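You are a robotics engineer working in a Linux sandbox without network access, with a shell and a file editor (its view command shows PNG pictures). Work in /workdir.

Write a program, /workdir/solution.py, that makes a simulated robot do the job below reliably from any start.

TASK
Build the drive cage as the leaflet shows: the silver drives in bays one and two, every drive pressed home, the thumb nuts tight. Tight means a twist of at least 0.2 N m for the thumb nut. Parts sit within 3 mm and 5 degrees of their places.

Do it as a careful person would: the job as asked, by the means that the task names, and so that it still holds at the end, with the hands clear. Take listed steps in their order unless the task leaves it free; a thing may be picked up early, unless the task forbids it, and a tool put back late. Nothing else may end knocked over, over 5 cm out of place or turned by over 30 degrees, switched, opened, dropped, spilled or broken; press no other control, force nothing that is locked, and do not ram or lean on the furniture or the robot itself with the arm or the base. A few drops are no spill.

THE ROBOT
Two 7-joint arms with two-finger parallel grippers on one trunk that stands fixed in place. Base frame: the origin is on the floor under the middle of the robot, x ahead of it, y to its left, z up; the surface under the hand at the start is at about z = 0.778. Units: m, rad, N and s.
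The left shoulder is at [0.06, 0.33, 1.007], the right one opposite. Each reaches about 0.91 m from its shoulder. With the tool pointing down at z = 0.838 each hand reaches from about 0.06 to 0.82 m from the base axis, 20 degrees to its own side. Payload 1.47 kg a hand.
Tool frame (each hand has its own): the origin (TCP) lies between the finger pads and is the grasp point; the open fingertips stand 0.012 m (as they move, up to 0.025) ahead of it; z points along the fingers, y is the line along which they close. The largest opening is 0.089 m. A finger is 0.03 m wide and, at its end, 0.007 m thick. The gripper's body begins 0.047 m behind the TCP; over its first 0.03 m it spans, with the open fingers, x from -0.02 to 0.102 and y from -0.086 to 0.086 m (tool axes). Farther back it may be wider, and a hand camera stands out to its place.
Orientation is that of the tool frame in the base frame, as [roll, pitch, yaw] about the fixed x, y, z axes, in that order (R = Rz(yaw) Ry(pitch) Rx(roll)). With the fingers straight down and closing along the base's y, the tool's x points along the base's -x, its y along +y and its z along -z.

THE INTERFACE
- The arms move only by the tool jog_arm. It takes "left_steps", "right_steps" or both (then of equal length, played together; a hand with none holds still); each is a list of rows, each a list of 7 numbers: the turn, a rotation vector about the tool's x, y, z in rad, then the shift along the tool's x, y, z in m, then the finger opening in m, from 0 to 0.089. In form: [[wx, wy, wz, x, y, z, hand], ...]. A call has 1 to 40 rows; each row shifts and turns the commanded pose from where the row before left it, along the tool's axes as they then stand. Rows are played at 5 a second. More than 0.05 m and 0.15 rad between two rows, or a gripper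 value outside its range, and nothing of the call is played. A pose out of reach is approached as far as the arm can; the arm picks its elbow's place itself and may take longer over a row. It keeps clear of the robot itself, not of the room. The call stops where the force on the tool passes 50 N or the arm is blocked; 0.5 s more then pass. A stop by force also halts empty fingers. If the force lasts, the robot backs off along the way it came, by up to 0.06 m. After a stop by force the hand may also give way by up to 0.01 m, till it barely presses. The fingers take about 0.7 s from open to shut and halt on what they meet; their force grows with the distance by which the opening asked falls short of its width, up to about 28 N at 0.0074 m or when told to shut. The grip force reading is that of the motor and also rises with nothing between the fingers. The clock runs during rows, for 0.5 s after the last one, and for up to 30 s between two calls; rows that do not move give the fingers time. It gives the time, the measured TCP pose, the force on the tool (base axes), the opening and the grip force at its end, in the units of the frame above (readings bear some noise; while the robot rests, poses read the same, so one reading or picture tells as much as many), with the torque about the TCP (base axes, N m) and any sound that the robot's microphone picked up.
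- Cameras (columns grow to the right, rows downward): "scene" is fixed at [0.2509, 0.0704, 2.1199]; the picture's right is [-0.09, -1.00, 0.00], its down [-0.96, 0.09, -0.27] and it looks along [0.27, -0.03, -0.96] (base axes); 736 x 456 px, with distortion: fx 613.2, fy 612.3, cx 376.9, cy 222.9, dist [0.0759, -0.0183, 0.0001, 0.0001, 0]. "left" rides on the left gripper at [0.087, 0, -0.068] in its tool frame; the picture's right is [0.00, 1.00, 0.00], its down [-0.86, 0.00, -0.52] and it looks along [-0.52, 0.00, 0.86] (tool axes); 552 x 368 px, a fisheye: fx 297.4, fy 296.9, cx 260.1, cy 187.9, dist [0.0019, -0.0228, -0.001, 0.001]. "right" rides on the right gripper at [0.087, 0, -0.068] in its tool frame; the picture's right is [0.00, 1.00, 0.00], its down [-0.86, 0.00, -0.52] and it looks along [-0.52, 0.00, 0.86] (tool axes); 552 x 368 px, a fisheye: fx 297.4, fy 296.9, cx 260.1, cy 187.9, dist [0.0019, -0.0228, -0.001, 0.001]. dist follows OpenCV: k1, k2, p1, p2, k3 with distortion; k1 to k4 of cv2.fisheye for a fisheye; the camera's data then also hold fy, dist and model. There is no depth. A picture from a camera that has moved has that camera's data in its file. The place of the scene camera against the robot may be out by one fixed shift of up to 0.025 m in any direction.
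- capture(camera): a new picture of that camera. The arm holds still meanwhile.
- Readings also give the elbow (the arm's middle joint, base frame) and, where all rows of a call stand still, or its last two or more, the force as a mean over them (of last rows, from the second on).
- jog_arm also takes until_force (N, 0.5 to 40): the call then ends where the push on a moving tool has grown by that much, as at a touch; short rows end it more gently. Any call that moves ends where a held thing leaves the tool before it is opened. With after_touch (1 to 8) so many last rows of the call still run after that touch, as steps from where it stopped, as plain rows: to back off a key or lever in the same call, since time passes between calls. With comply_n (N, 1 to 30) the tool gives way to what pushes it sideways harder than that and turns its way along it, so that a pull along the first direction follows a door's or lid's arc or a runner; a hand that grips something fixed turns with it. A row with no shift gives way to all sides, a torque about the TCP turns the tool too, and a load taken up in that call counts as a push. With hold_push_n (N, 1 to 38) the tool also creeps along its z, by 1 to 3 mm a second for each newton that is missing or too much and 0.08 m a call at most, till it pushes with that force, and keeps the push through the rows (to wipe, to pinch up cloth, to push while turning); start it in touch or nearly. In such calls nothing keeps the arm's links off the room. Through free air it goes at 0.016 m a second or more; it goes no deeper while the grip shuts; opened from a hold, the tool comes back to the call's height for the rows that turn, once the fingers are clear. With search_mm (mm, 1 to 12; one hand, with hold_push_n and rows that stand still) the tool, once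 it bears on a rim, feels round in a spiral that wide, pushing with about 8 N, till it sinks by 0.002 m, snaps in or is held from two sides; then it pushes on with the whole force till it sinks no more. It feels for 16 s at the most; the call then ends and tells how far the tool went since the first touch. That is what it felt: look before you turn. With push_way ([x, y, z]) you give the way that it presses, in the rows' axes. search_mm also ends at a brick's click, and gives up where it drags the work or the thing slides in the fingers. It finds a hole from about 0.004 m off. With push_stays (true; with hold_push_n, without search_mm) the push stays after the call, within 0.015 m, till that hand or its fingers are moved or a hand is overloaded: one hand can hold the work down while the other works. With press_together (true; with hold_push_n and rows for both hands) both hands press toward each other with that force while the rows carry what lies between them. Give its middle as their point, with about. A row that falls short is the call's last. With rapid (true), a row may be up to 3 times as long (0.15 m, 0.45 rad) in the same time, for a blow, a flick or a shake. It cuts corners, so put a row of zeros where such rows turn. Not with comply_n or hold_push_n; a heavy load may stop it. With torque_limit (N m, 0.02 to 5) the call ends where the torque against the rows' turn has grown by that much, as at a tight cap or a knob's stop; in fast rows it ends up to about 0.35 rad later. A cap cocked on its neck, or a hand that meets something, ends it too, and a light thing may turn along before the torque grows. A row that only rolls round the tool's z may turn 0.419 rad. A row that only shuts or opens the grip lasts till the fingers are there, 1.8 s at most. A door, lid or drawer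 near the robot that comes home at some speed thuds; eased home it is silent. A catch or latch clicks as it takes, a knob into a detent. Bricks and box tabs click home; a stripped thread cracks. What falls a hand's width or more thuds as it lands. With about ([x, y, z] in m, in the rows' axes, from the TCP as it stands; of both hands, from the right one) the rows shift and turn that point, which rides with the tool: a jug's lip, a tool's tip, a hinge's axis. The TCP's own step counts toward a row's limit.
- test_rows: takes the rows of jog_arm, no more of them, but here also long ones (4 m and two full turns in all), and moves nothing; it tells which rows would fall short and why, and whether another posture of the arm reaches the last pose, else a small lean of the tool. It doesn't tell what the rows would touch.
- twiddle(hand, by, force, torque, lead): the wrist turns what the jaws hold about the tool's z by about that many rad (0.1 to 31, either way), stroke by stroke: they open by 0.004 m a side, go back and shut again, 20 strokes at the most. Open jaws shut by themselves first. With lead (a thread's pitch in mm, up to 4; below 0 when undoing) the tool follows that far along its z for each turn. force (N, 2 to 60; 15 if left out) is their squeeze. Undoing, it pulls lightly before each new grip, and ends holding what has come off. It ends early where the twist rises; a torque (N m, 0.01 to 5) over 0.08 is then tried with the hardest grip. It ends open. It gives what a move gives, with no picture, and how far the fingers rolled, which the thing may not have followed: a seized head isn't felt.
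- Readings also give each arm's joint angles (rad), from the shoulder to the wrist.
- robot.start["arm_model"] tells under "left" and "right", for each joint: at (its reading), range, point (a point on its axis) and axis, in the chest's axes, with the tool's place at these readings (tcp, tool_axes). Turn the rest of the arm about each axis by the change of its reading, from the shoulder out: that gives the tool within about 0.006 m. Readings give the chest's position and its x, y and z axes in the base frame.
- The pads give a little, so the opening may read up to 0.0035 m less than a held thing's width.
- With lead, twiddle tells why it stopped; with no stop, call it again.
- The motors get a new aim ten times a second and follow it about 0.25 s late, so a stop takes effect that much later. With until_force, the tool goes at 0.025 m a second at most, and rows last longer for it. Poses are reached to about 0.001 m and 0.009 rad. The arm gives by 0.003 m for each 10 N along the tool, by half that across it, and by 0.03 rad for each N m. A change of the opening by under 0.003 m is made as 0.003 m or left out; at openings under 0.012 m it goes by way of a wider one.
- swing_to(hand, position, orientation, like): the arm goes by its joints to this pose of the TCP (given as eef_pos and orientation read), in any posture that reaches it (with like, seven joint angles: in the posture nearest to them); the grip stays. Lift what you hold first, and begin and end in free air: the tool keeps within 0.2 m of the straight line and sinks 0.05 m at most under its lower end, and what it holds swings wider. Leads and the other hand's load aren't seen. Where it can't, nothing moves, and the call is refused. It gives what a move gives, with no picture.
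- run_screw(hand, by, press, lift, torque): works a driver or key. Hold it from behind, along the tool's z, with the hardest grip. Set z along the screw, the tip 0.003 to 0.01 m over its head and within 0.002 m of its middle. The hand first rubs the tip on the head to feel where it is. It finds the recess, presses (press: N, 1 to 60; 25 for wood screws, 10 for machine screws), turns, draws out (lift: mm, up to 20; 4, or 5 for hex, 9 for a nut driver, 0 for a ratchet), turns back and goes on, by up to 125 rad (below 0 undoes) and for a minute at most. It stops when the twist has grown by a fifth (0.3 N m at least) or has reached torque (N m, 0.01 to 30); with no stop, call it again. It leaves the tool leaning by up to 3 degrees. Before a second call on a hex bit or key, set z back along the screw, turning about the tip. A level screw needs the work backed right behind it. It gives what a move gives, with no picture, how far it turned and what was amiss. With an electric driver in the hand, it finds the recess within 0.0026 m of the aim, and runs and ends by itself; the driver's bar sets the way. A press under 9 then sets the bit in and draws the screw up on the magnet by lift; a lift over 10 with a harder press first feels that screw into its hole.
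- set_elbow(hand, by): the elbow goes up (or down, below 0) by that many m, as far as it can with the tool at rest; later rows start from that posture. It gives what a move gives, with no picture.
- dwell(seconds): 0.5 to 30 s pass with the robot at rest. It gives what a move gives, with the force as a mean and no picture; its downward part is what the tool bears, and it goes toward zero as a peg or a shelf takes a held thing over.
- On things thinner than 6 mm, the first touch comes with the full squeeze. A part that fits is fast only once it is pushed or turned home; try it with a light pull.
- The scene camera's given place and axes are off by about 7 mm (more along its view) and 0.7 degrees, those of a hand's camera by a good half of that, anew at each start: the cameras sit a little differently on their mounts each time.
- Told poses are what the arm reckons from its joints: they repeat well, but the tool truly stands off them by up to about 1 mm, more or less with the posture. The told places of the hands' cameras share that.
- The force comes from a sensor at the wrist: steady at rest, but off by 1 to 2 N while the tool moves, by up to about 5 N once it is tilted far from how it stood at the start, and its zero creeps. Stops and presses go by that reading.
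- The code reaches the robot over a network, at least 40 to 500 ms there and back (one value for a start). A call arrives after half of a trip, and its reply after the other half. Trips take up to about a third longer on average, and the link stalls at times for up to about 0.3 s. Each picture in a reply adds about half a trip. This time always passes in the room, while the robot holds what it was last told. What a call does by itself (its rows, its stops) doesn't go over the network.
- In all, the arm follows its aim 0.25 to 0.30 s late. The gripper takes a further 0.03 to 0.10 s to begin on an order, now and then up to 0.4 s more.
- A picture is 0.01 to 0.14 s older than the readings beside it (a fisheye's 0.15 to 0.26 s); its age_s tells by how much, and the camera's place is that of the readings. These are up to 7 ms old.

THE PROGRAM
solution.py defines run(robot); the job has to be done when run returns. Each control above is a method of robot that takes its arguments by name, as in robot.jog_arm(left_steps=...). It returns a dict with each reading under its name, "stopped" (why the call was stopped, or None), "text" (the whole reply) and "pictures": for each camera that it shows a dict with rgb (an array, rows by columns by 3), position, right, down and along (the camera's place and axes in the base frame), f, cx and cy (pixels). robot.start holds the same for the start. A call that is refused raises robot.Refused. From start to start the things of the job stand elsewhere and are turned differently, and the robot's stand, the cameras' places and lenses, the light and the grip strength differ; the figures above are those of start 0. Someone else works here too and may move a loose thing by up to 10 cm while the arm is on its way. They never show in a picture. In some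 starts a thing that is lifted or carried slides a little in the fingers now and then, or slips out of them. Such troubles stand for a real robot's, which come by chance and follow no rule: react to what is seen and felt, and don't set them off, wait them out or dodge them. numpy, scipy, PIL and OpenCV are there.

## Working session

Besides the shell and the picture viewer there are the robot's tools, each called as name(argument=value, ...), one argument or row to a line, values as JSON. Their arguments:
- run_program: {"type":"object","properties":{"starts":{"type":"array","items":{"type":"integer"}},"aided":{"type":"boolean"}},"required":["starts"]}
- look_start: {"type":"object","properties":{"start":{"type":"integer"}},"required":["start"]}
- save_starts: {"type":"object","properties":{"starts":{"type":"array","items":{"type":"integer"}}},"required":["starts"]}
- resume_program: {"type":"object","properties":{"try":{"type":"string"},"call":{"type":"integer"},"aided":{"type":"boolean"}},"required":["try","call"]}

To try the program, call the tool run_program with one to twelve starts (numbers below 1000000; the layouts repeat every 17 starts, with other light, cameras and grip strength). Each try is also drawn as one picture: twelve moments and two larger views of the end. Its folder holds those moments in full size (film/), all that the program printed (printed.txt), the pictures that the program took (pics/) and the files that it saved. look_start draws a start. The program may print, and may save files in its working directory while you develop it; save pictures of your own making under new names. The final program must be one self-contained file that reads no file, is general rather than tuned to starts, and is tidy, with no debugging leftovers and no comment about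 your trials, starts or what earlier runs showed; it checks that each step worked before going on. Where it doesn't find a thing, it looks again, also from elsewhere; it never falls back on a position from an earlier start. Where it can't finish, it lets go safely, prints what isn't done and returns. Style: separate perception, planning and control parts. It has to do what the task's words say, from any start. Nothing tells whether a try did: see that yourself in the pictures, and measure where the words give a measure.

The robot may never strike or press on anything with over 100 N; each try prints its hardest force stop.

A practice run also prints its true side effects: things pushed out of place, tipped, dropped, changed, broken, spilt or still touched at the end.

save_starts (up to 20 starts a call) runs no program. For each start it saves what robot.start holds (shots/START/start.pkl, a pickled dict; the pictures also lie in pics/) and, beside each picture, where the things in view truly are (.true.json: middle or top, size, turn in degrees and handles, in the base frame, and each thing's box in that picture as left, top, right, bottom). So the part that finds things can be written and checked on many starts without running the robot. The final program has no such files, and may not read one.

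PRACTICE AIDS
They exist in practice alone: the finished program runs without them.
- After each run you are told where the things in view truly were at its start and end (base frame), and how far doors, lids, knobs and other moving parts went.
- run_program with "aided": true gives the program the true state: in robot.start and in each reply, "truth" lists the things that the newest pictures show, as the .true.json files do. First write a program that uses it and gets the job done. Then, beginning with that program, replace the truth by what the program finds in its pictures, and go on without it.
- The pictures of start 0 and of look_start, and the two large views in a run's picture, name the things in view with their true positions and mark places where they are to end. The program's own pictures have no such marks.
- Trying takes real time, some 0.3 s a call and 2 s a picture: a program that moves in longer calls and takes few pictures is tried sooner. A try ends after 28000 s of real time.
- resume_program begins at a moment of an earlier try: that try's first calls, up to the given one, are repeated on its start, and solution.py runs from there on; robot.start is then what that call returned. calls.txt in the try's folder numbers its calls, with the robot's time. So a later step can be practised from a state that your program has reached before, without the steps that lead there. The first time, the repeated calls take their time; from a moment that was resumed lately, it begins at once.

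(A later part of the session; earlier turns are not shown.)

```bash
cd /workdir && cat src/40_planning.py src/50_choices.py
```

```text
# ----------------------------------------------------------------------------
# Planning: reach, clearance and routes
# ----------------------------------------------------------------------------

class Kinematics:
    """An arm's joints, from the model that the robot gives, solved with the elbow upright."""

    MOVING = [0, 1, 3, 4, 5, 6]

    def __init__(self, start, side):
        model = start["arm_model"][side]
        chest = np.array(start["chest position"]) * 1000 - TABLE_HEIGHT * Z
        self.zero, self.limits = np.array(model["at"]), np.array(model["range"])
        self.points, self.axes = np.array(model["point"]) * 1000 + chest, unit(np.array(model["axis"]))
        rotation = Rotation.from_matrix(np.array(model["tool_axes"]).T).as_matrix()
        self.tool = make_pose(rotation, np.array(model["tcp"]) * 1000 + chest)

    def forward(self, joints):
        """The tool's pose, and a point and the direction of each joint's axis."""
        rotation, offset, points, axes = np.eye(3), np.zeros(3), [], []
        for point, axis, angle in zip(self.points, self.axes, joints - self.zero):
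            points.append(rotation @ point + offset)
            axes.append(rotation @ axis)
            rotation = rotation @ rotation_of(axis * angle)
            offset = points[-1] - rotation @ point
        return make_pose(rotation, offset) @ self.tool, np.array(points), np.array(axes)

    def guess(self, pose):
        wrist = pose[:3, 3] - 247 * pose[:3, 2] - self.points[0]
        bend = np.interp(np.linalg.norm(wrist), (300, 550, 720), (2.7, 1.9, 0.8))
        lean = 1.6 - np.arcsin(unit(wrist)[2]) - 0.54 * bend
        joints = np.array([np.arctan2(wrist[1], wrist[0]) * np.sign(self.axes[0, 2]), lean, 0, bend, 0, 1.2, 0])
        for index, goal, moved in ((4, -pose[:3, 2], lambda tool: -tool[:3, 2]),
                                   (5, -pose[:3, 2], lambda tool: -tool[:3, 2]),
                                   (6, pose[:3, 0], lambda tool: tool[:3, 0])):
            tool, _, axes = self.forward(joints)
            now, wanted = np.cross(axes[index], moved(tool)), np.cross(axes[index], goal)
            joints[index] += np.arctan2(np.cross(now, wanted) @ axes[index], now @ wanted)
        return joints

    def solve(self, pose, near=None):
        """The joints for a pose, or None where it lies out of easy reach."""
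        joints = self.guess(pose) if near is None else near * [1, 1, 0, 1, 1, 1, 1]
        for _ in range(30):
            tool, points, axes = self.forward(joints)
            error = np.r_[pose[:3, 3] - tool[:3, 3], 300 * cv2.Rodrigues(pose[:3, :3] @ tool[:3, :3].T)[0][:, 0]]
            if np.linalg.norm(error) < 0.5:
                if near is None:
                    joints[[4, 6]] = (joints[[4, 6]] + np.pi) % (2 * np.pi) - np.pi
                return joints if self.ease(joints) > 0 else None
            slopes = np.c_[np.cross(axes, tool[:3, 3] - points), 300 * axes][self.MOVING]
            step = np.linalg.solve(slopes @ slopes.T + 30 * np.eye(6), slopes @ error)
            joints[self.MOVING] += step * min(1, 0.5 / np.abs(step).max())
        return None

    def ease(self, joints):
        """How far the joints are from their limits, a straight elbow and a straight wrist, in rad."""
        return min((joints - self.limits[:, 0]).min() - 0.1, (self.limits[:, 1] - joints).min() - 0.1,
                   1.9 - abs(joints[0]), joints[3] - 0.65, joints[5] - 0.2, 2.6 - joints[5])

    def links(self, joints):
        """Boxes round the upper arm, the forearm and the wrist."""
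        points = self.forward(joints)[1]
        poses, halves = [], []
        for start, end, radius in ((points[1], points[3], 60), (points[3], points[5], 50), (points[5], points[6], 42)):
            along = unit(end - start)
            across = unit(np.cross(along, Z + 1e-3 * X))
            poses.append(make_pose(np.c_[along, across, np.cross(along, across)], (start + end) / 2))
            halves.append((np.linalg.norm(end - start) / 2 + 0.8 * radius, radius, radius))
        return Boxes(poses, halves)


def eased(count):
    """Fractions of a way that is begun and ended slowly."""
    steps = np.arange(1, count + 1) / count
    return steps * steps * (3 - 2 * steps)


def glide(start, end, stride=30.0):
    """Poses along the straight way from one pose to another, the first left out."""
    change, (length, angle) = difference(start, end), apart(start, end)
    return [start @ nudge(change * part) for part in eased(int(1.5 * max(length / stride, angle / 7)) + 1)]


def creep(start, end, stride):
    """The same way in even steps, to be felt along."""
    change, (length, angle) = difference(start, end), apart(start, end)
    count = int(max(length / stride, angle / 3)) + 1
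    return [start @ nudge(change * step / count) for step in range(1, count + 1)]


def aim(camera, target, distance, azimuth, elevation, spin=0.0):
    """The tool pose from which the camera has the target in the middle of its picture, turned by spin."""
    eye = shift(*target) @ turn(Z, azimuth - 90) @ turn(X, elevation + 90) @ turn(Z, spin)
    return drawn_back(eye, distance) @ inverse(camera.pose)


class Space:
    """The room that one arm has, with a body on its wrist, between the obstacles."""

    def __init__(self, kinematics, body, obstacles, margin=8.0):
        self.kinematics, self.body, self.obstacles, self.margin = kinematics, body, obstacles, margin

    def gap(self, poses):
        return self.body.moved(poses).gap(self.obstacles, self.margin + 1)

    def joints(self, pose, near=None):
        """The joints for a pose, or None if the arm does not reach it or has no room there."""
        joints = self.kinematics.solve(pose, near)
        if joints is None or self.kinematics.links(joints).gap(self.obstacles, 11) < 10:
            return None
        return joints

    def admits(self, *poses):
        """The joints at the first of some neighbouring poses, if the arm and body have room at all of them."""
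        joints = self.joints(poses[0]) if self.gap(poses) >= self.margin else None
        if joints is None or any(self.joints(pose, joints) is None for pose in poses[1:]):
            return None
        return joints


class Router:
    """Finds a way between two poses: out from the first, across at some height, and in to the second.

    A load is kept low and away from other things, so that little comes of it if it falls.
    """

    SIDESTEPS = [shift()] + [shift(*spin[:3, 0] * length) for spin in spins(45) for length in (100, 170)]

    def __init__(self, space, load=None, things=None):
        self.space, self.load, self.things = space, load, things
        self.solved, self.checked = {}, {}

    def joints(self, pose):
        if pose.tobytes() not in self.solved:
            self.solved[pose.tobytes()] = self.space.kinematics.solve(pose)
        return self.solved[pose.tobytes()]

    def between(self, start, end, fractions):
        """Poses on the straight line, turning the way that the joints can."""
        first, change = self.joints(start), self.joints(end) - self.joints(start)
        if apart(start, end)[1] < 30 and np.abs(change).max() < 2:
            return [start @ nudge(difference(start, end) * part) for part in fractions]
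        ends = [self.space.kinematics.forward(first + change * part)[0] for part in (0, 1)]
        errors = [difference(tool, pose) * [0, 0, 0, 1, 1, 1] for tool, pose in zip(ends, (start, end))]
        return [make_pose(self.space.kinematics.forward(first + change * part)[0][:3, :3],
                          start[:3, 3] + (end - start)[:3, 3] * part)
                @ nudge(errors[0] + (errors[1] - errors[0]) * part) for part in fractions]

    def steps(self, start, end, stride):
        turned = np.abs(self.joints(end) - self.joints(start))
        angle = max(np.radians(apart(start, end)[1]), turned.max(), turned[[0, 4, 6]].sum())
        return max(apart(start, end)[0] / stride, angle / 0.135)

    def is_free(self, start, end):
        key = start.tobytes() + end.tobytes()
        if key not in self.checked:
            self.checked[key] = self.joints(start) is not None and self.joints(end) is not None and self.has_room(start, end)
        return self.checked[key]

    def has_room(self, start, end):
        poses = self.between(start, end, np.linspace(0, 1, int(self.steps(start, end, 14)) + 2))
        needed = min([self.space.margin] + [gap - 0.5 for pose, gap in self.ends if pose is start or pose is end])
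        if self.space.gap(poses) < needed:
            return False
        joints = self.joints(start)
        for pose in poses[3::3] + poses[-1:]:
            joints = self.space.joints(pose, joints)
            if joints is None:
                return False
        return np.abs(joints - self.joints(end)).max() < 0.5

    def cost(self, way):
        if self.load is None:
            return np.linalg.norm(np.diff([pose[:3, 3] for pose in way], axis=0), axis=1).sum() + 15 * len(way)
        points = np.array([apply(pose, self.load) for pose in way])
        lengths = np.linalg.norm(np.diff(points, axis=0), axis=1)
        along = points[:-1, None] + np.diff(points, axis=0)[:, None] * (np.arange(8)[:, None] + 0.5) / 8
        nearest = self.things.distances(along * [1, 1, 0] + 5 * Z).min(0).reshape(-1, 8)
        risks = 1 + along[..., 2] / 60 + 5 * np.clip(1 - nearest / 80, 0, 1)
        return lengths @ risks.mean(1) + 40 * len(way)

    def ways(self, start, goal):
        highs = max(start[2, 3], goal[2, 3]) + np.array([0, 50, 90, 130, 180])
        yield [start, goal]
        for low, high in [*zip(highs, highs), *itertools.product([start[2, 3]], highs)]:
            first, last = at_height(start, low), at_height(goal, high)
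            for out, back in itertools.product(self.SIDESTEPS, repeat=2):
                way = [start, first, out @ first, back @ at_height(goal, low), back @ last, last, goal]
                kept = [pose for before, pose in zip(way, way[1:-1])
                        if np.abs(pose - before).max() > 1e-6 and np.abs(pose - goal).max() > 1e-6]
                yield [start, *kept, goal]

    def route(self, start, joints, goal, stride):
        """The poses to play, or None if no way is free."""
        self.solved[start.tobytes()] = joints
        self.ends = [(pose, self.space.gap(pose)) for pose in (start, goal)]
        if self.joints(goal) is None:
            return None
        direct = self.load is None and self.is_free(start, goal)
        for way in [[start, goal]] if direct else sorted(self.ways(start, goal), key=self.cost):
            legs = list(zip(way, way[1:]))
            if all(self.is_free(*leg) for leg in [legs[0], *legs[::-1]]):
                return [pose for a, b in legs for pose in self.between(a, b, eased(int(1.5 * self.steps(a, b, stride)) + 2))]
        return None


# ----------------------------------------------------------------------------
# Planning: which hand, which grip, and from where to look
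# ----------------------------------------------------------------------------

SURVEY_OPENING = 60
ARRIVAL = 22

# Where the left camera is aimed to survey the table (x, y, distance, azimuth, elevation); the right one mirrors it.
VANTAGES = [(400, 330, 340, 0, 71), (540, 400, 340, 30, 74), (680, 300, 340, 0, 84), (790, 100, 380, 0, 107),
            (640, 40, 340, 0, 84), (520, 0, 320, 70, 69), (380, 30, 340, 0, 74), (520, 120, 320, -70, 69)]


def fitting_grips(kind):
    """The grips with which a part can be fitted: either way round, and leaning where that is allowed."""
    tips = shift(z=fingertip(kind.grip.width))
    return [Grip(raised(kind.grip.pose @ spin @ tips @ turn(Y, lean) @ inverse(tips), 15 * abs(np.sin(np.radians(lean)))),
                 kind.grip.width) for lean in kind.leans for spin in spins(180)]


def loose_grips(part):
    """Pinches from above on any one box of a part, however it lies: the surest hold first."""
    hull, symmetries, found = part.shape.hull, KINDS[part.name].symmetries[:6], []
    for (box, half), axis, angle in itertools.product(zip(hull.poses, hull.halves), range(3), range(0, 360, 15)):
        frame = box @ make_pose(np.roll(np.eye(3), axis - 1, axis=0))
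        across, width, along = 2 * np.roll(half, 1 - axis)
        leans = [180 - tilt_of(part.pose @ symmetry @ frame @ turn(Y, angle)) for symmetry in symmetries]
        if width > 82 or min(leans) > 55:
            continue
        pad = np.array(list(itertools.product((-12, -6, 0, 6, 12), [0], -np.arange(0.5, 30))))
        for x, z in itertools.product(*(np.linspace(1 - size / 2, size / 2 - 1, 2 if size < 8 else 7) for size in (across, along))):
            tips = frame @ shift(x, 0, z) @ turn(Y, angle)
            touching = Boxes([box], [half]).distances(apply(tips, pad))[0] == 0
            if touching.sum() < 6:
                continue
            pose = drawn_back(tips, fingertip(width))
            lever = np.linalg.norm(apply(tips, pad[touching].mean(0)) - part.shape.middle())
            for play in (12, 6, 3):
                if (hand_boxes(width + 1.5) + hand_boxes(min(width + play, 89))).moved(pose).gap(hull, 1) > 0.3:
                    cost = lever / 40 + 0.4 / np.sqrt(touching.mean()) + 3 / play
                    found += [(cost + lean / 40, Grip(symmetry @ pose @ spin, width, play, -pad[touching, 2].min() < 6))
                              for symmetry, lean in zip(symmetries, leans) if lean < 55 for spin in spins(180)]
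                    break
    return [grip for _, grip in sorted(found, key=lambda entry: entry[0])]


def between_hands(taking, middle, outward):
    """In the giving hand's frame: a frame at a part's middle, with the two wrists above it to the left and right."""
    left = unit(taking[:3, 2] - Z) * outward
    up = unit(np.cross(np.cross(left, -taking[:3, 2] - Z + 1e-3 * X), left))
    return make_pose(np.c_[np.cross(left, up), left, up], middle)


class Pick:
    """A hand with a grip, and the tool's poses at the part and short of it."""

    def __init__(self, arm, grip, pose, hover, joints):
        self.arm, self.grip, self.pose, self.hover, self.joints = arm, grip, pose, hover, joints


class Planner:
    """Makes the choices that depend on where things are. Until there is a scene it keeps high over the table."""

    TABLE = Boxes.spanning(((150, 1100), (-800, 900), (-50, 0)))
    UNSEEN = Boxes.spanning(((150, 1100), (-800, 900), (0, 140)), ((790, 1100), (-400, 400), (0, 270)))

    def __init__(self, arms):
        self.arms, self.scene, self.unknown = arms, None, Boxes()
        self.at_home = {arm: hand_boxes(89).moved(arm.home) + arm.kinematics.links(arm.kinematics.solve(arm.home))
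                        for arm in arms}

    def other(self, arm):
        return besides(self.arms, arm)[0]

    def obstacles(self, *left_out):
        """The table, the things on it, and the room's wall at its right end."""
        edge = -520 if self.scene is None else self.scene.named("wall rack")[0].pose[1, 3] - 425
        room = self.TABLE + self.unknown + Boxes.spanning(((0, 1100), (edge - 100, edge), (0, 900)))
        return room + (self.UNSEEN if self.scene is None else hull_of(self.scene.others(*left_out)))

    def route(self, arm, goal, opening):
        body = arm.body() + hand_boxes(opening)
        space = Space(arm.kinematics, body, self.obstacles() + self.other(arm).boxes().grown(15))
        if arm.held is None:
            return Router(space).route(arm.target, arm.joints, goal, 45)
        load = arm.held.hull().corners().mean((0, 1))
        return Router(space, load, hull_of(self.scene.things)).route(arm.target, arm.joints, goal, 30)

    def vantages(self, arm, offset):
        poses = [aim(arm.camera, np.array([x - offset, (y - offset) * arm.outward, 0]), distance,
                     (azimuth + offset / 2) * arm.outward, elevation) for x, y, distance, azimuth, elevation in VANTAGES]
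        space = Space(arm.kinematics, hand_boxes(SURVEY_OPENING), self.obstacles())
        return [pose for pose in poses if space.admits(pose) is not None]

    def reach_for(self, arm, part, grip, pose):
        """A pick at that tool pose, if the open hand can get there along its fingers."""
        hand = hand_boxes(grip.opening) + hand_boxes(grip.width)
        space = Space(arm.kinematics, hand, self.obstacles(part) + self.at_home[self.other(arm)].grown(25), 0.8)
        if space.gap(pose) < space.margin:
            return None
        everything = self.obstacles()
        for back in range(40, 130, 10):
            if hand.moved(drawn_back(pose, back)).gap(everything) > 10:
                way = [drawn_back(pose, back * share) for share in (0, 0.25, 0.5, 0.75, 1)]
                joints = space.admits(*way) if space.joints(raised(pose, 40)) is not None else None
                return None if joints is None else Pick(arm, grip, pose, drawn_back(pose, back), joints)
        return None

    def lowest_release(self, part, seated, width):
        """The lowest pose over the seated one at which the fingers have room to let go."""
        hand, obstacles = hand_boxes(width) + hand_boxes(width + 6), self.obstacles(part)
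        for height in range(110):
            if hand.moved(raised(seated, height)).gap(obstacles, 3) > 1.2:
                return raised(seated, height)
        return raised(seated, 110)

    def strain(self, arm, *postures):
        """How awkward it is to go through these joint angles."""
        ease = min(arm.kinematics.ease(joints) for joints in postures)
        turning = np.abs(np.diff([joints[6] for joints in postures])).sum()
        return (4 * max(0.5 - ease, 0) + 0.15 * turning
                + sum(0.1 * abs(joints[6]) + 2 * max(joints[0], 0) for joints in postures))

    def placing(self, arm, part, seat, held, width):
        """The seat turned the easiest way for a part held so, with the joints there; None if it cannot go in."""
        kind, found = KINDS[part.name], []
        space = Space(arm.kinematics, hand_boxes(width), self.obstacles(part), 1.0)
        for symmetry in kind.symmetries:
            seated = self.scene.cage.pose @ seat @ symmetry @ inverse(held)
            if tilt_of(seated) < 130 or arm.kinematics.solve(seated) is None:
                continue
            release = self.lowest_release(part, seated, width)
            joints = space.admits(release, raised(seated, kind.entry + ARRIVAL - seat[2, 3]))
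            if joints is not None and (release - seated)[2, 3] + seat[2, 3] < min(kind.engaged, seat[2, 3] + 45):
                found.append((seat @ symmetry, joints))
        return min(found, key=lambda way: self.strain(arm, way[1]), default=None)

    def direct_pick(self, part, seat):
        """The easiest pick after which the same hand can fit the part."""
        kind, options = KINDS[part.name], []
        for arm, grip in itertools.product(self.arms, fitting_grips(kind)):
            picks = [self.reach_for(arm, part, grip, part.pose @ symmetry @ grip.pose) for symmetry in kind.symmetries]
            placing = any(picks) and self.placing(arm, part, seat, inverse(grip.pose), grip.width)
            if placing:
                options += [(self.strain(arm, pick.joints, placing[1]) + (180 - tilt_of(grip.pose)) / 15, pick)
                            for pick in filter(None, picks)]
        return min(options, key=lambda option: option[0])[1] if options else None

    def loose_pick(self, part, seat):
        """A pick of any sort after which the part can be fitted or passed to the other hand."""
        arms = sorted(self.arms, key=lambda arm: apart(arm.home, part.pose)[0])
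        picks = (self.reach_for(arm, part, grip, part.pose @ grip.pose) for grip in loose_grips(part) for arm in arms)
        for pick in itertools.islice(filter(None, picks), 60):
            hold = pick.arm, part, seat, inverse(pick.grip.pose), pick.grip.width
            if self.placing(*hold) or self.meeting(*hold):
                return pick
        raise Trouble(f"neither hand can take the {part.name} where it lies")

    def meeting_places(self, part):
        """Frames in which the hands may meet: low, over the bare table and with the wrists up for choice."""
        things = hull_of(self.scene.others(part))
        spots = np.array(list(itertools.product(range(300, 601, 50), range(-200, 201, 50), (90, 140, 190))))
        risks = spots[:, 2] / 60 + 5 * np.clip(1 - things.distances(spots * [1, 1, 0] + 5 * Z).min(0) / 120, 0, 1) + np.abs(spots[:, 1]) / 200
        turns = itertools.product((0, -30, 30), (0, -30, 30, -60, 60, -90, 90, -135, 135, 180), (0, -20, 20))
        places = [(risk + np.abs(angles).sum() / 40, spot, angles) for angles in turns for spot, risk in zip(spots, risks)]
        return [shift(*spot) @ turn(Z, yaw) @ turn(Y, pitch) @ turn(X, roll)
                for _, spot, (yaw, pitch, roll) in sorted(places, key=lambda place: place[0])[:3000]]

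    def meeting(self, giver, part, seat, held, width):
        """The pose at which a hand can offer a part held so, and the other hand's pick there; None if there is none."""
        taker, kind, takings = self.other(giver), KINDS[part.name], []
        giving_hand = hand_boxes(width) + hand_boxes(min(width + 10, 89))
        for grip in fitting_grips(kind):
            hand = hand_boxes(grip.opening) + hand_boxes(grip.width)
            poses = [held @ symmetry @ grip.pose for symmetry in kind.symmetries]
            poses = [pose for pose in poses if hand.moved([drawn_back(pose, back) for back in (0, 25, 50)]).gap(giving_hand) > 2.5]
            if poses and len(takings) < 4 and self.placing(taker, part, seat, inverse(grip.pose), grip.width):
                takings += [(grip, pose, between_hands(pose, apply(held, part.shape.middle()), giver.outward)) for pose in poses]
        obstacles = self.obstacles(part)
        giving = Space(giver.kinematics, giving_hand + part.shape.hull.moved(held), obstacles, 22)
        for place, (grip, taking, frame) in itertools.product(self.meeting_places(part) if takings else (), takings):
            offer = place @ inverse(frame)
            pose, hover = offer @ taking, drawn_back(offer @ taking, 50)
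            joints = giving.admits(offer, drawn_back(offer, 40))
            if joints is not None and giver.kinematics.ease(joints) > 0.2:
                space = Space(taker.kinematics, hand_boxes(grip.opening), obstacles + giver.kinematics.links(joints).grown(10), 15)
                joints = space.admits(pose, hover)
                if joints is not None and taker.kinematics.ease(joints) > 0.2:
                    return offer, Pick(taker, grip, pose, hover, joints)
        return None

    def clear_above(self, arm, body):
        """The pose straight above at which a body on the tool is clear of everything."""
        obstacles = self.obstacles()
        for height in range(0, 260, 4):
            pose = raised(arm.target, height)
            if body.moved(pose).gap(obstacles) > 10 or arm.kinematics.solve(raised(pose, 8), arm.joints) is None:
                break
        return pose

    def upright(self, point, opening, part):
        """The arm and the pose, fingers down, with which a point on the cage is reached most easily."""
        options = []
        for arm, heading in itertools.product(self.arms, range(0, 360, 15)):
            pose = tool_pose(point, heading)
            joints = Space(arm.kinematics, hand_boxes(opening), self.obstacles(part), 1.0).admits(pose, raised(pose, 40))
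            if joints is not None:
                away = np.array(apart(arm.target, pose)) @ (0.005, 0.02)
                options.append((self.strain(arm, joints) + away, arm, pose))
        if not options:
            raise Trouble(f"neither hand reaches the {part.name} in the cage")
        return min(options, key=lambda option: option[0])[1:]

    def viewpoints(self, arm, target, distance):
        """Poses from which a hand's camera sees the target from several sides."""
        space = Space(arm.kinematics, hand_boxes(89), self.obstacles() + self.other(arm).boxes().grown(25), 12)
        found = []
        for azimuth, elevation in ((0, 50), (60, 45), (120, 45), (180, 55), (-60, 55), (-120, 55), (90, 80)):
            poses = [aim(arm.camera, target, distance, azimuth * arm.outward, elevation, spin) for spin in range(0, 360, 45)]
            options = [(self.strain(arm, joints), pose) for pose in poses for joints in [space.admits(pose)] if joints is not None]
            found += [pose for _, pose in sorted(options, key=lambda option: option[0])[:1]]
        return found

    def watching(self, arm, worker, poses, target):
        """A pose from which the idle hand sees the target from the side, while the other works at these poses."""
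        working = hand_boxes(30).moved(poses)
        for pose in poses:
            working += worker.kinematics.links(worker.kinematics.solve(pose))
        space = Space(arm.kinematics, hand_boxes(89), self.obstacles() + working.grown(25), 12)
        closing = np.degrees(np.arctan2(*poses[0][1::-1, 1]))

        def cost(choice):
            distance, azimuth, elevation, spin = choice
            askew = abs((azimuth - closing + 90) % 180 - 90)
            return (abs(askew - 25) / 25 + (elevation - 30) / 15 + (distance - 250) / 50 + abs(spin) / 60
                    + abs(azimuth - 70 * arm.outward) / 100)

        choices = itertools.product((250, 285, 330), np.arange(0, 181, 15) * arm.outward, (30, 42), (0, -45, 45, -90, 90))
        for choice in sorted(choices, key=cost):
            pose = aim(arm.camera, target, *choice)
            eye = apply(pose, arm.camera.pose[:3, 3])
            if not hand_boxes(30).moved(poses[0]).hide(eye, target[None]).any() and space.admits(pose) is not None:
                return pose
        raise Trouble("there is no room for the second hand to watch")

    def site(self):
        """Where the cage is best built: before the robot, its numbers toward it, with room all round."""
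        floor = self.scene.cage
        plate = Boxes.spanning(((-76, 76), (-58, 58), (0, 130)))
        wishes = [(thing.hull(), 70 if "rack" in thing.name else 55) for thing in self.scene.others(floor)]
        middle = np.array([self.scene.named("divider rack")[0].pose[0, 3] / 2 + 170, 0])

        def cost(pose):
            crowding = sum(max(wish - plate.moved(pose).gap(hull, wish), 0) ** 2 for hull, wish in wishes)
            return crowding / 4 + np.linalg.norm(pose[:2, 3] - middle) + 3 * abs(yaw_of(pose) + 90)

        sites = [shift(x, y) @ turn(Z, -90) for x in range(330, 531, 15) for y in range(-150, 181, 15)]
        best = min(sites, key=cost)
        return floor.pose if cost(floor.pose) < cost(best) + 70 else best

    def floor_picks(self, site):
        """The picks by a rod with which the floor can be set on the site, the easiest first."""
        floor, options = self.scene.cage, []
        for arm, (x, y), spin in itertools.product(self.arms, RODS, spins(180)):
            grip = Grip(tool_pose((x, y, 107), np.degrees(np.arctan2(y, x)) + 90) @ spin, 4.3)
            pick = self.reach_for(arm, floor, grip, floor.pose @ grip.pose)
            placing = self.reach_for(arm, floor, grip, site @ grip.pose)
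            if pick and placing:
                options.append((self.strain(arm, pick.joints, placing.joints), pick))
        return [pick for _, pick in sorted(options, key=lambda option: option[0])]
```

```bash
cd /workdir && cat src/20_perception.py
```

```text
# ----------------------------------------------------------------------------
# Perception: fitting the models' edges to pictures of the hand cameras
# ----------------------------------------------------------------------------

FIXED = np.zeros(6)
FLAT = np.array([10, 10, 0, 0, 0, 0.2])
FREE = np.array([10, 10, 10, 0.2, 0.2, 0.2])
ARM_ERROR = np.array([0.3, 0.3, 0.3, 0.001, 0.001, 0.001])
MOUNT_ERROR = np.array([4, 4, 4, 0.008, 0.008, 0.008])


class Thing:
    """A shape at a pose: in the base frame, or in the tool frame of the hand that holds it."""

    def __init__(self, name, shape, pose, holder=None):
        self.name, self.shape, self.pose, self.holder = name, shape, pose, holder
        self.origin = pose

    def at(self, pose):
        return Thing(self.name, self.shape, pose, self.holder)

    def hull(self):
        return self.shape.hull.moved(self.pose)

    def pose_in(self, view):
        return self.pose if self.holder is None else view.tools[self.holder] @ self.pose


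def picture_pose(picture):
    axes = np.array([picture["right"], picture["down"], picture["along"]]).T
    position = np.array(picture["position"]) * 1000 - TABLE_HEIGHT * Z
    return make_pose(Rotation.from_matrix(axes).as_matrix(), position)


class Camera:
    """A fisheye camera on a hand. Its pose is the mount in the tool frame: as told, till it is calibrated."""

    def __init__(self, side, picture, tool):
        self.side = side
        self.focal = np.array([picture["f"], picture["fy"]])
        self.centre = np.array([picture["cx"], picture["cy"]])
        self.distortion = np.r_[1, picture["dist"]][::-1]
        self.size = np.array(picture["rgb"].shape[1::-1])
        self.pose = inverse(tool) @ picture_pose(picture)
        pixels = np.stack(np.meshgrid(*(np.arange(n) for n in self.size)), -1)
        offsets = (pixels - self.centre) / self.focal
        angles = np.linspace(0, 1.3, 200)
        angle = np.interp(np.linalg.norm(offsets, axis=2), self.bent(angles), angles)[..., None]
        rays = np.concatenate([unit(offsets) * np.sin(angle), np.cos(angle)], axis=2)
        self.coarse_rays = rays[2::4, 2::4]
        self.pixel_axes = [unit(np.gradient(rays, axis=axis)).astype(np.float32) for axis in (1, 0)]

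    def bent(self, angle):
        return angle * np.polyval(self.distortion, angle * angle)

    def project(self, points):
        radius = np.hypot(points[..., 0], points[..., 1]) + 1e-9
        scale = self.bent(np.minimum(np.arctan2(radius, points[..., 2]), 1.3)) / radius
        return points[..., :2] * scale[..., None] * self.focal + self.centre

    def shows(self, pixels, border=4):
        column, row = np.moveaxis(pixels, -1, 0)
        width, height = self.size - 1 - border
        inside = (column >= border) & (row >= border) & (column <= width) & (row <= height)
        return inside & ((column - self.centre[0]) ** 2 + (row - self.centre[1]) ** 2 < self.focal[0] ** 2)


def sample(image, pixels):
    rows = np.asarray(pixels, np.float32).reshape(len(pixels), -1, 2)
    values = cv2.remap(image, rows, None, cv2.INTER_LINEAR, borderMode=cv2.BORDER_REPLICATE)
    return values.reshape(np.shape(pixels)[:-1] + image.shape[2:])


def pairs_of(first, second):
    """The six distinct products of a symmetric form in two vectors."""
    i, j = [0, 1, 2, 0, 0, 1], [0, 1, 2, 1, 2, 2]
    return first[..., i] * second[..., j]


class View:
    """A picture with where the hands were. Its pose is that of the hand that took it."""

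    def __init__(self, camera, picture, tools, hands):
        self.camera, self.hands = camera, hands
        self.pose, self.other_tools = tools[camera.side], dict(tools)
        self.image = cv2.GaussianBlur((picture["rgb"].astype(np.float32) / 255) ** 0.75, (0, 0), 0.7)
        across, down = (cv2.Sobel(self.image, -1, dx, 1 - dx) / 8 for dx in (1, 0))
        self.tensor = np.stack([(across * across).sum(2), (across * down).sum(2), (down * down).sum(2)], 2)
        self.noise = 6 * np.median(self.tensor[..., 0] + self.tensor[..., 2]) + 2e-5

    @property
    def tools(self):
        return {**self.other_tools, self.camera.side: self.pose}

    @property
    def eye(self):
        return self.pose @ self.camera.pose

    def project(self, points):
        return self.camera.project(apply(inverse(self.eye), points))

    def screens(self, things):
        """The boxes that may hide something in this view."""
        return sum((thing.shape.boxes.moved(thing.pose_in(self)) for thing in things), self.hands).grown(1.0)

    def visible(self, thing, screens):
        pose, eye = thing.pose_in(self), self.eye[:3, 3]
        points, _, seen = thing.shape.outline(pose, eye)
        seen &= self.camera.shows(self.project(points))
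        if not len(thing.shape.boxes.poses):
            return seen
        screens = screens + thing.shape.boxes.moved(pose).grown(-0.3)
        seen[seen] = ~screens.hide(eye, points[seen] + 0.8 * unit(eye - points[seen]))
        return seen

    def clear_of_hands(self):
        rays = self.camera.coarse_rays
        hidden = self.hands.grown(2.0).hide(self.eye[:3, 3], apply(self.eye, 400 * rays))
        mask = (~hidden).reshape(rays.shape[:2]).astype(np.uint8)
        return cv2.resize(mask, tuple(self.camera.size.tolist()), interpolation=cv2.INTER_NEAREST) > 0

    def unexplained(self, known):
        """The pixels that lie on no edge of a known thing."""
        mask = np.ones(self.image.shape[:2], np.uint8)
        for _, thing, seen in sightings([self], known, ()):
            points, tangents, _ = thing.shape.outline(thing.pose_in(self), self.eye[:3, 3])
            ends = points[seen, None] + np.array([[-3], [3]]) * tangents[seen, None]
            cv2.polylines(mask, self.project(ends).round().astype(np.int32), False, 0, 3)
        return mask

    def edge_field(self, blur, known=()):
        """Per pixel, a quadratic form that tells how well a direction in space fits the edge there."""
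        xx, xy, yy = np.moveaxis(self.tensor, 2, 0)
        share = self.unexplained(known) / (cv2.dilate(xx + yy, np.ones((5, 5))) + self.noise)
        gain = np.hypot(1, blur / 0.8)
        cosine, sine = (gain * cv2.GaussianBlur(part * share, (0, 0), blur)[..., None] for part in (xx - yy, 2 * xy))
        limit = np.maximum(1, np.hypot(cosine, sine))
        right, down = (axes @ self.eye[:3, :3].T.astype(np.float32) for axes in self.camera.pixel_axes)
        form = (cosine * (pairs_of(down, down) - pairs_of(right, right))
                - sine * (pairs_of(right, down) + pairs_of(down, right)))
        return (form / limit * np.float32([1, 1, 1, 2, 2, 2])).astype(np.float32)

    def match(self, points, tangents, reach):
        """Looks for the edge nearest to each sample, within so many pixels.

        Gives its offset in pixels, its strength from 0 to 1, and how the sample's own
        offset grows with a shift in space.
        """
        sideways = unit(np.cross(points - self.eye[:3, 3], tangents))
        pixel, ahead, beside = self.project(points + 0.1 * np.array([0 * points, tangents, sideways]))
        along = unit(ahead - pixel)
        normal = along[:, ::-1] * [1, -1]
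        steps = np.arange(-np.ceil(2 * reach) - 1, np.ceil(2 * reach) + 2) / 2
        profile = pixel[:, None] + steps[:, None] * normal[:, None]
        tensor = sum(sample(self.tensor, profile + k * along[:, None]) for k in (-1.2, 0, 1.2)) / 3
        nx, ny = normal.T[..., None]
        energy = tensor[..., 0] * nx * nx + 2 * tensor[..., 1] * nx * ny + tensor[..., 2] * ny * ny
        clean = np.maximum(energy - 2 * (tensor[..., 0] + tensor[..., 2] - energy), 0)[:, 1:-1]
        size = np.sqrt(np.maximum(energy, 0))
        before, middle, after = size[:, :-2], size[:, 1:-1], size[:, 2:]
        strength = clean / (clean + self.noise) * ((middle >= before) & (middle > after))
        merit = strength * middle ** 0.3 * np.exp(-(steps[1:-1] / reach) ** 2)
        best = np.arange(len(points)), merit.argmax(1)
        fraction = (after - before)[best] / np.maximum(2 * (2 * middle - before - after)[best], 1e-9)
        offset = steps[1:-1][best[1]] + np.clip(fraction, -0.5, 0.5) / 2
        return offset, strength[best], sideways * ((beside - pixel) * normal).sum(1, keepdims=True) / 0.1


def sightings(views, things, others):
    """For each view and thing, the edge samples that nothing hides."""
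    found = []
    for view, thing in itertools.product(views, things):
        seen = view.visible(thing, view.screens(t for t in (*things, *others) if t is not thing))
        if seen.any():
            found.append((view, thing, seen))
    return found


def measure(view, thing, seen, reach):
    points, tangents, _ = thing.shape.outline(thing.pose_in(view), view.eye[:3, 3])
    return (points[seen], *view.match(points[seen], tangents[seen], reach))


def refine(views, freedoms, others=(), reaches=(5, 4, 3, 2, 2)):
    """Moves things, and views and cameras too if listed, till the edges agree with the pictures.

    freedoms gives for each how far it may be from its present pose, along and about its own axes.
    """
    things = [item for item in freedoms if isinstance(item, Thing)]
    columns = {item: 6 * index + np.arange(6) for index, item in enumerate(freedoms)}
    starts = {item: item.pose for item in freedoms}
    stiffness = 1 / np.maximum(np.concatenate(list(freedoms.values())), 1e-6) ** 2
    for index, reach in enumerate(reaches):
        if index % 3 == 0:
            seen_samples = sightings(views, things, others)
        matrix = np.diag(stiffness)
        vector = stiffness * np.concatenate([difference(item.pose, starts[item]) for item in freedoms])
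        for view, thing, seen in seen_samples:
            points, offset, strength, gradient = measure(view, thing, seen, reach)
            frames = [(thing, thing.pose_in(view), 1), (view.camera, view.eye, -1)]
            if thing.holder != view.camera.side:
                frames.append((view, view.pose, -1))
            frames = [frame for frame in frames if frame[0] in columns]
            slopes = []
            for _, pose, sign in frames:
                local = sign * gradient @ pose[:3, :3]
                slopes += [local, np.cross(apply(inverse(pose), points), local)]
            slopes = np.hstack(slopes)
            weights = strength / (1 + (offset / (0.3 * reach)) ** 2)
            used = np.concatenate([columns[frame[0]] for frame in frames])
            matrix[np.ix_(used, used)] += slopes.T * weights @ slopes
            vector[used] += slopes.T @ (weights * offset)
        change = np.linalg.solve(matrix, vector)
        for item in freedoms:
            item.pose = item.pose @ nudge(change[columns[item]])


def support(views, thing, others=()):
    """The share of a thing's visible edges that the pictures bear out, and how many samples that is of."""
    scores = [np.zeros(0)]
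    for view, _, seen in sightings(views, [thing], others):
        _, offset, strength, _ = measure(view, thing, seen, 2)
        scores.append(strength * np.exp(-(offset / 1.2) ** 2))
    scores = np.concatenate(scores)
    return scores.sum() / (len(scores) + 3), len(scores)


class EdgeGrid:
    """The edges that several views agree on, gathered in cells over a part of the table."""

    def __init__(self, views, low, high, step=3.0, known=()):
        self.views, self.step, self.layers = views, step, {}
        self.cells = np.stack(np.meshgrid(*(np.arange(a, b, step) for a, b in zip(low, high)), indexing="ij"), -1)
        self.fields = []
        for view in views:
            pixels_per_mm = view.camera.focal[0] / np.clip(1.15 * view.eye[2, 3], 150, 400)
            self.fields.append((view.edge_field(0.55 * step * pixels_per_mm, known), view.clear_of_hands()))

    def layer(self, index):
        if index not in self.layers:
            points = np.insert(self.cells.reshape(-1, 2), 2, index * self.step, axis=1)
            total, count = np.zeros((len(points), 6), np.float32), np.zeros((len(points), 1), np.float32)
            for view, (field, clear) in zip(self.views, self.fields):
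                pixels = view.project(points)
                shown = np.flatnonzero(view.camera.shows(pixels))
                columns, rows = pixels[shown].round().astype(int).T
                free = clear[rows, columns]
                total[shown[free]] += field[rows[free], columns[free]]
                count[shown[free]] += 1
            self.layers[index] = np.ascontiguousarray((total / (count + 0.5)).T)
        return self.layers[index]

    def scores(self, shape, pose):
        """How well the shape fits in each cell, with the pose's rotation and height."""
        seen = 0
        for way in itertools.product((-150, 150), (-150, 150), (300,)):
            points, tangents, facing = shape.outline(pose, pose[:3, 3] + way)
            seen = seen + facing / 4
        used = np.flatnonzero(seen * (points[:, 2] > -1.5))
        used = used[np.linspace(0, len(used) - 1, min(len(used), 130)).astype(int)]
        cells = (points[used] / self.step).round().astype(int)
        forms = (pairs_of(tangents[used], tangents[used]) * seen[used, None]).astype(np.float32)
        size, border = self.cells.shape[:2], np.abs(cells[:, :2]).max()
        total = np.zeros(np.add(size, 2 * border), np.float32)
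        for (i, j, k), form in zip(cells, forms):
            total[border - i:border - i + size[0], border - j:border - j + size[1]] += (form @ self.layer(k)).reshape(size)
        return total[border:border + size[0], border:border + size[1]] / seen[used].sum()

    def candidates(self, shape, poses, peaks):
        """Places for the poses, the best fitting first and no two of them alike."""
        ranked, given = [], []
        for pose in poses:
            scores = self.scores(shape, pose)
            for _ in range(peaks):
                i, j = np.unravel_index(scores.argmax(), scores.shape)
                ranked.append((scores[i, j], shift(*self.cells[i, j]) @ pose))
                scores[max(i - 3, 0):i + 4, max(j - 3, 0):j + 4] = -1
        for _, pose in sorted(ranked, key=lambda entry: -entry[0]):
            if not any((np.array(apart(pose, other)) < (8, 13)).all() for other in given):
                given.append(pose)
                yield pose


def best_fit(views, thing, poses, others, freedom=FLAT):
    """Refines the thing from each of the poses, and gives the best supported result with its support."""
    results = []
    for pose in poses:
        trial = thing.at(pose)
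        refine(views, {trial: freedom}, others, (6, 4, 3, 2))
        results.append((trial.pose, support(views, trial, others)[0]))
    return max(results, key=lambda result: result[1], default=(thing.pose, 0.0))


def calibrate_on_fingers(views, opening):
    """Finds roughly where a camera sits on its hand, from the open fingers in its pictures."""
    camera = views[0].camera
    fingers = Thing("fingers", finger_shape(opening), np.eye(4), camera.side)
    points, tangents, _ = fingers.shape.outline(np.eye(4), camera.pose[:3, 3])
    shifts = np.array(list(itertools.product(np.arange(-18, 18.1, 1.5), repeat=3)))
    pixels = camera.project(apply(inverse(camera.pose), points - shifts[:, None]))
    columns, rows = np.moveaxis(np.clip(pixels.round(), 0, camera.size - 1).astype(int), 2, 0)
    scores = 0
    for view in views:
        turned = tangents @ view.pose[:3, :3].T
        scores = scores + (view.edge_field(2.0)[rows, columns] * pairs_of(turned, turned)).sum((1, 2))
    camera.pose = shift(*shifts[np.argmax(scores)]) @ camera.pose
    refine(views, {fingers: FIXED, camera: MOUNT_ERROR * [1, 1, 1, 0.1, 0.1, 0.1]})
    return fingers
```

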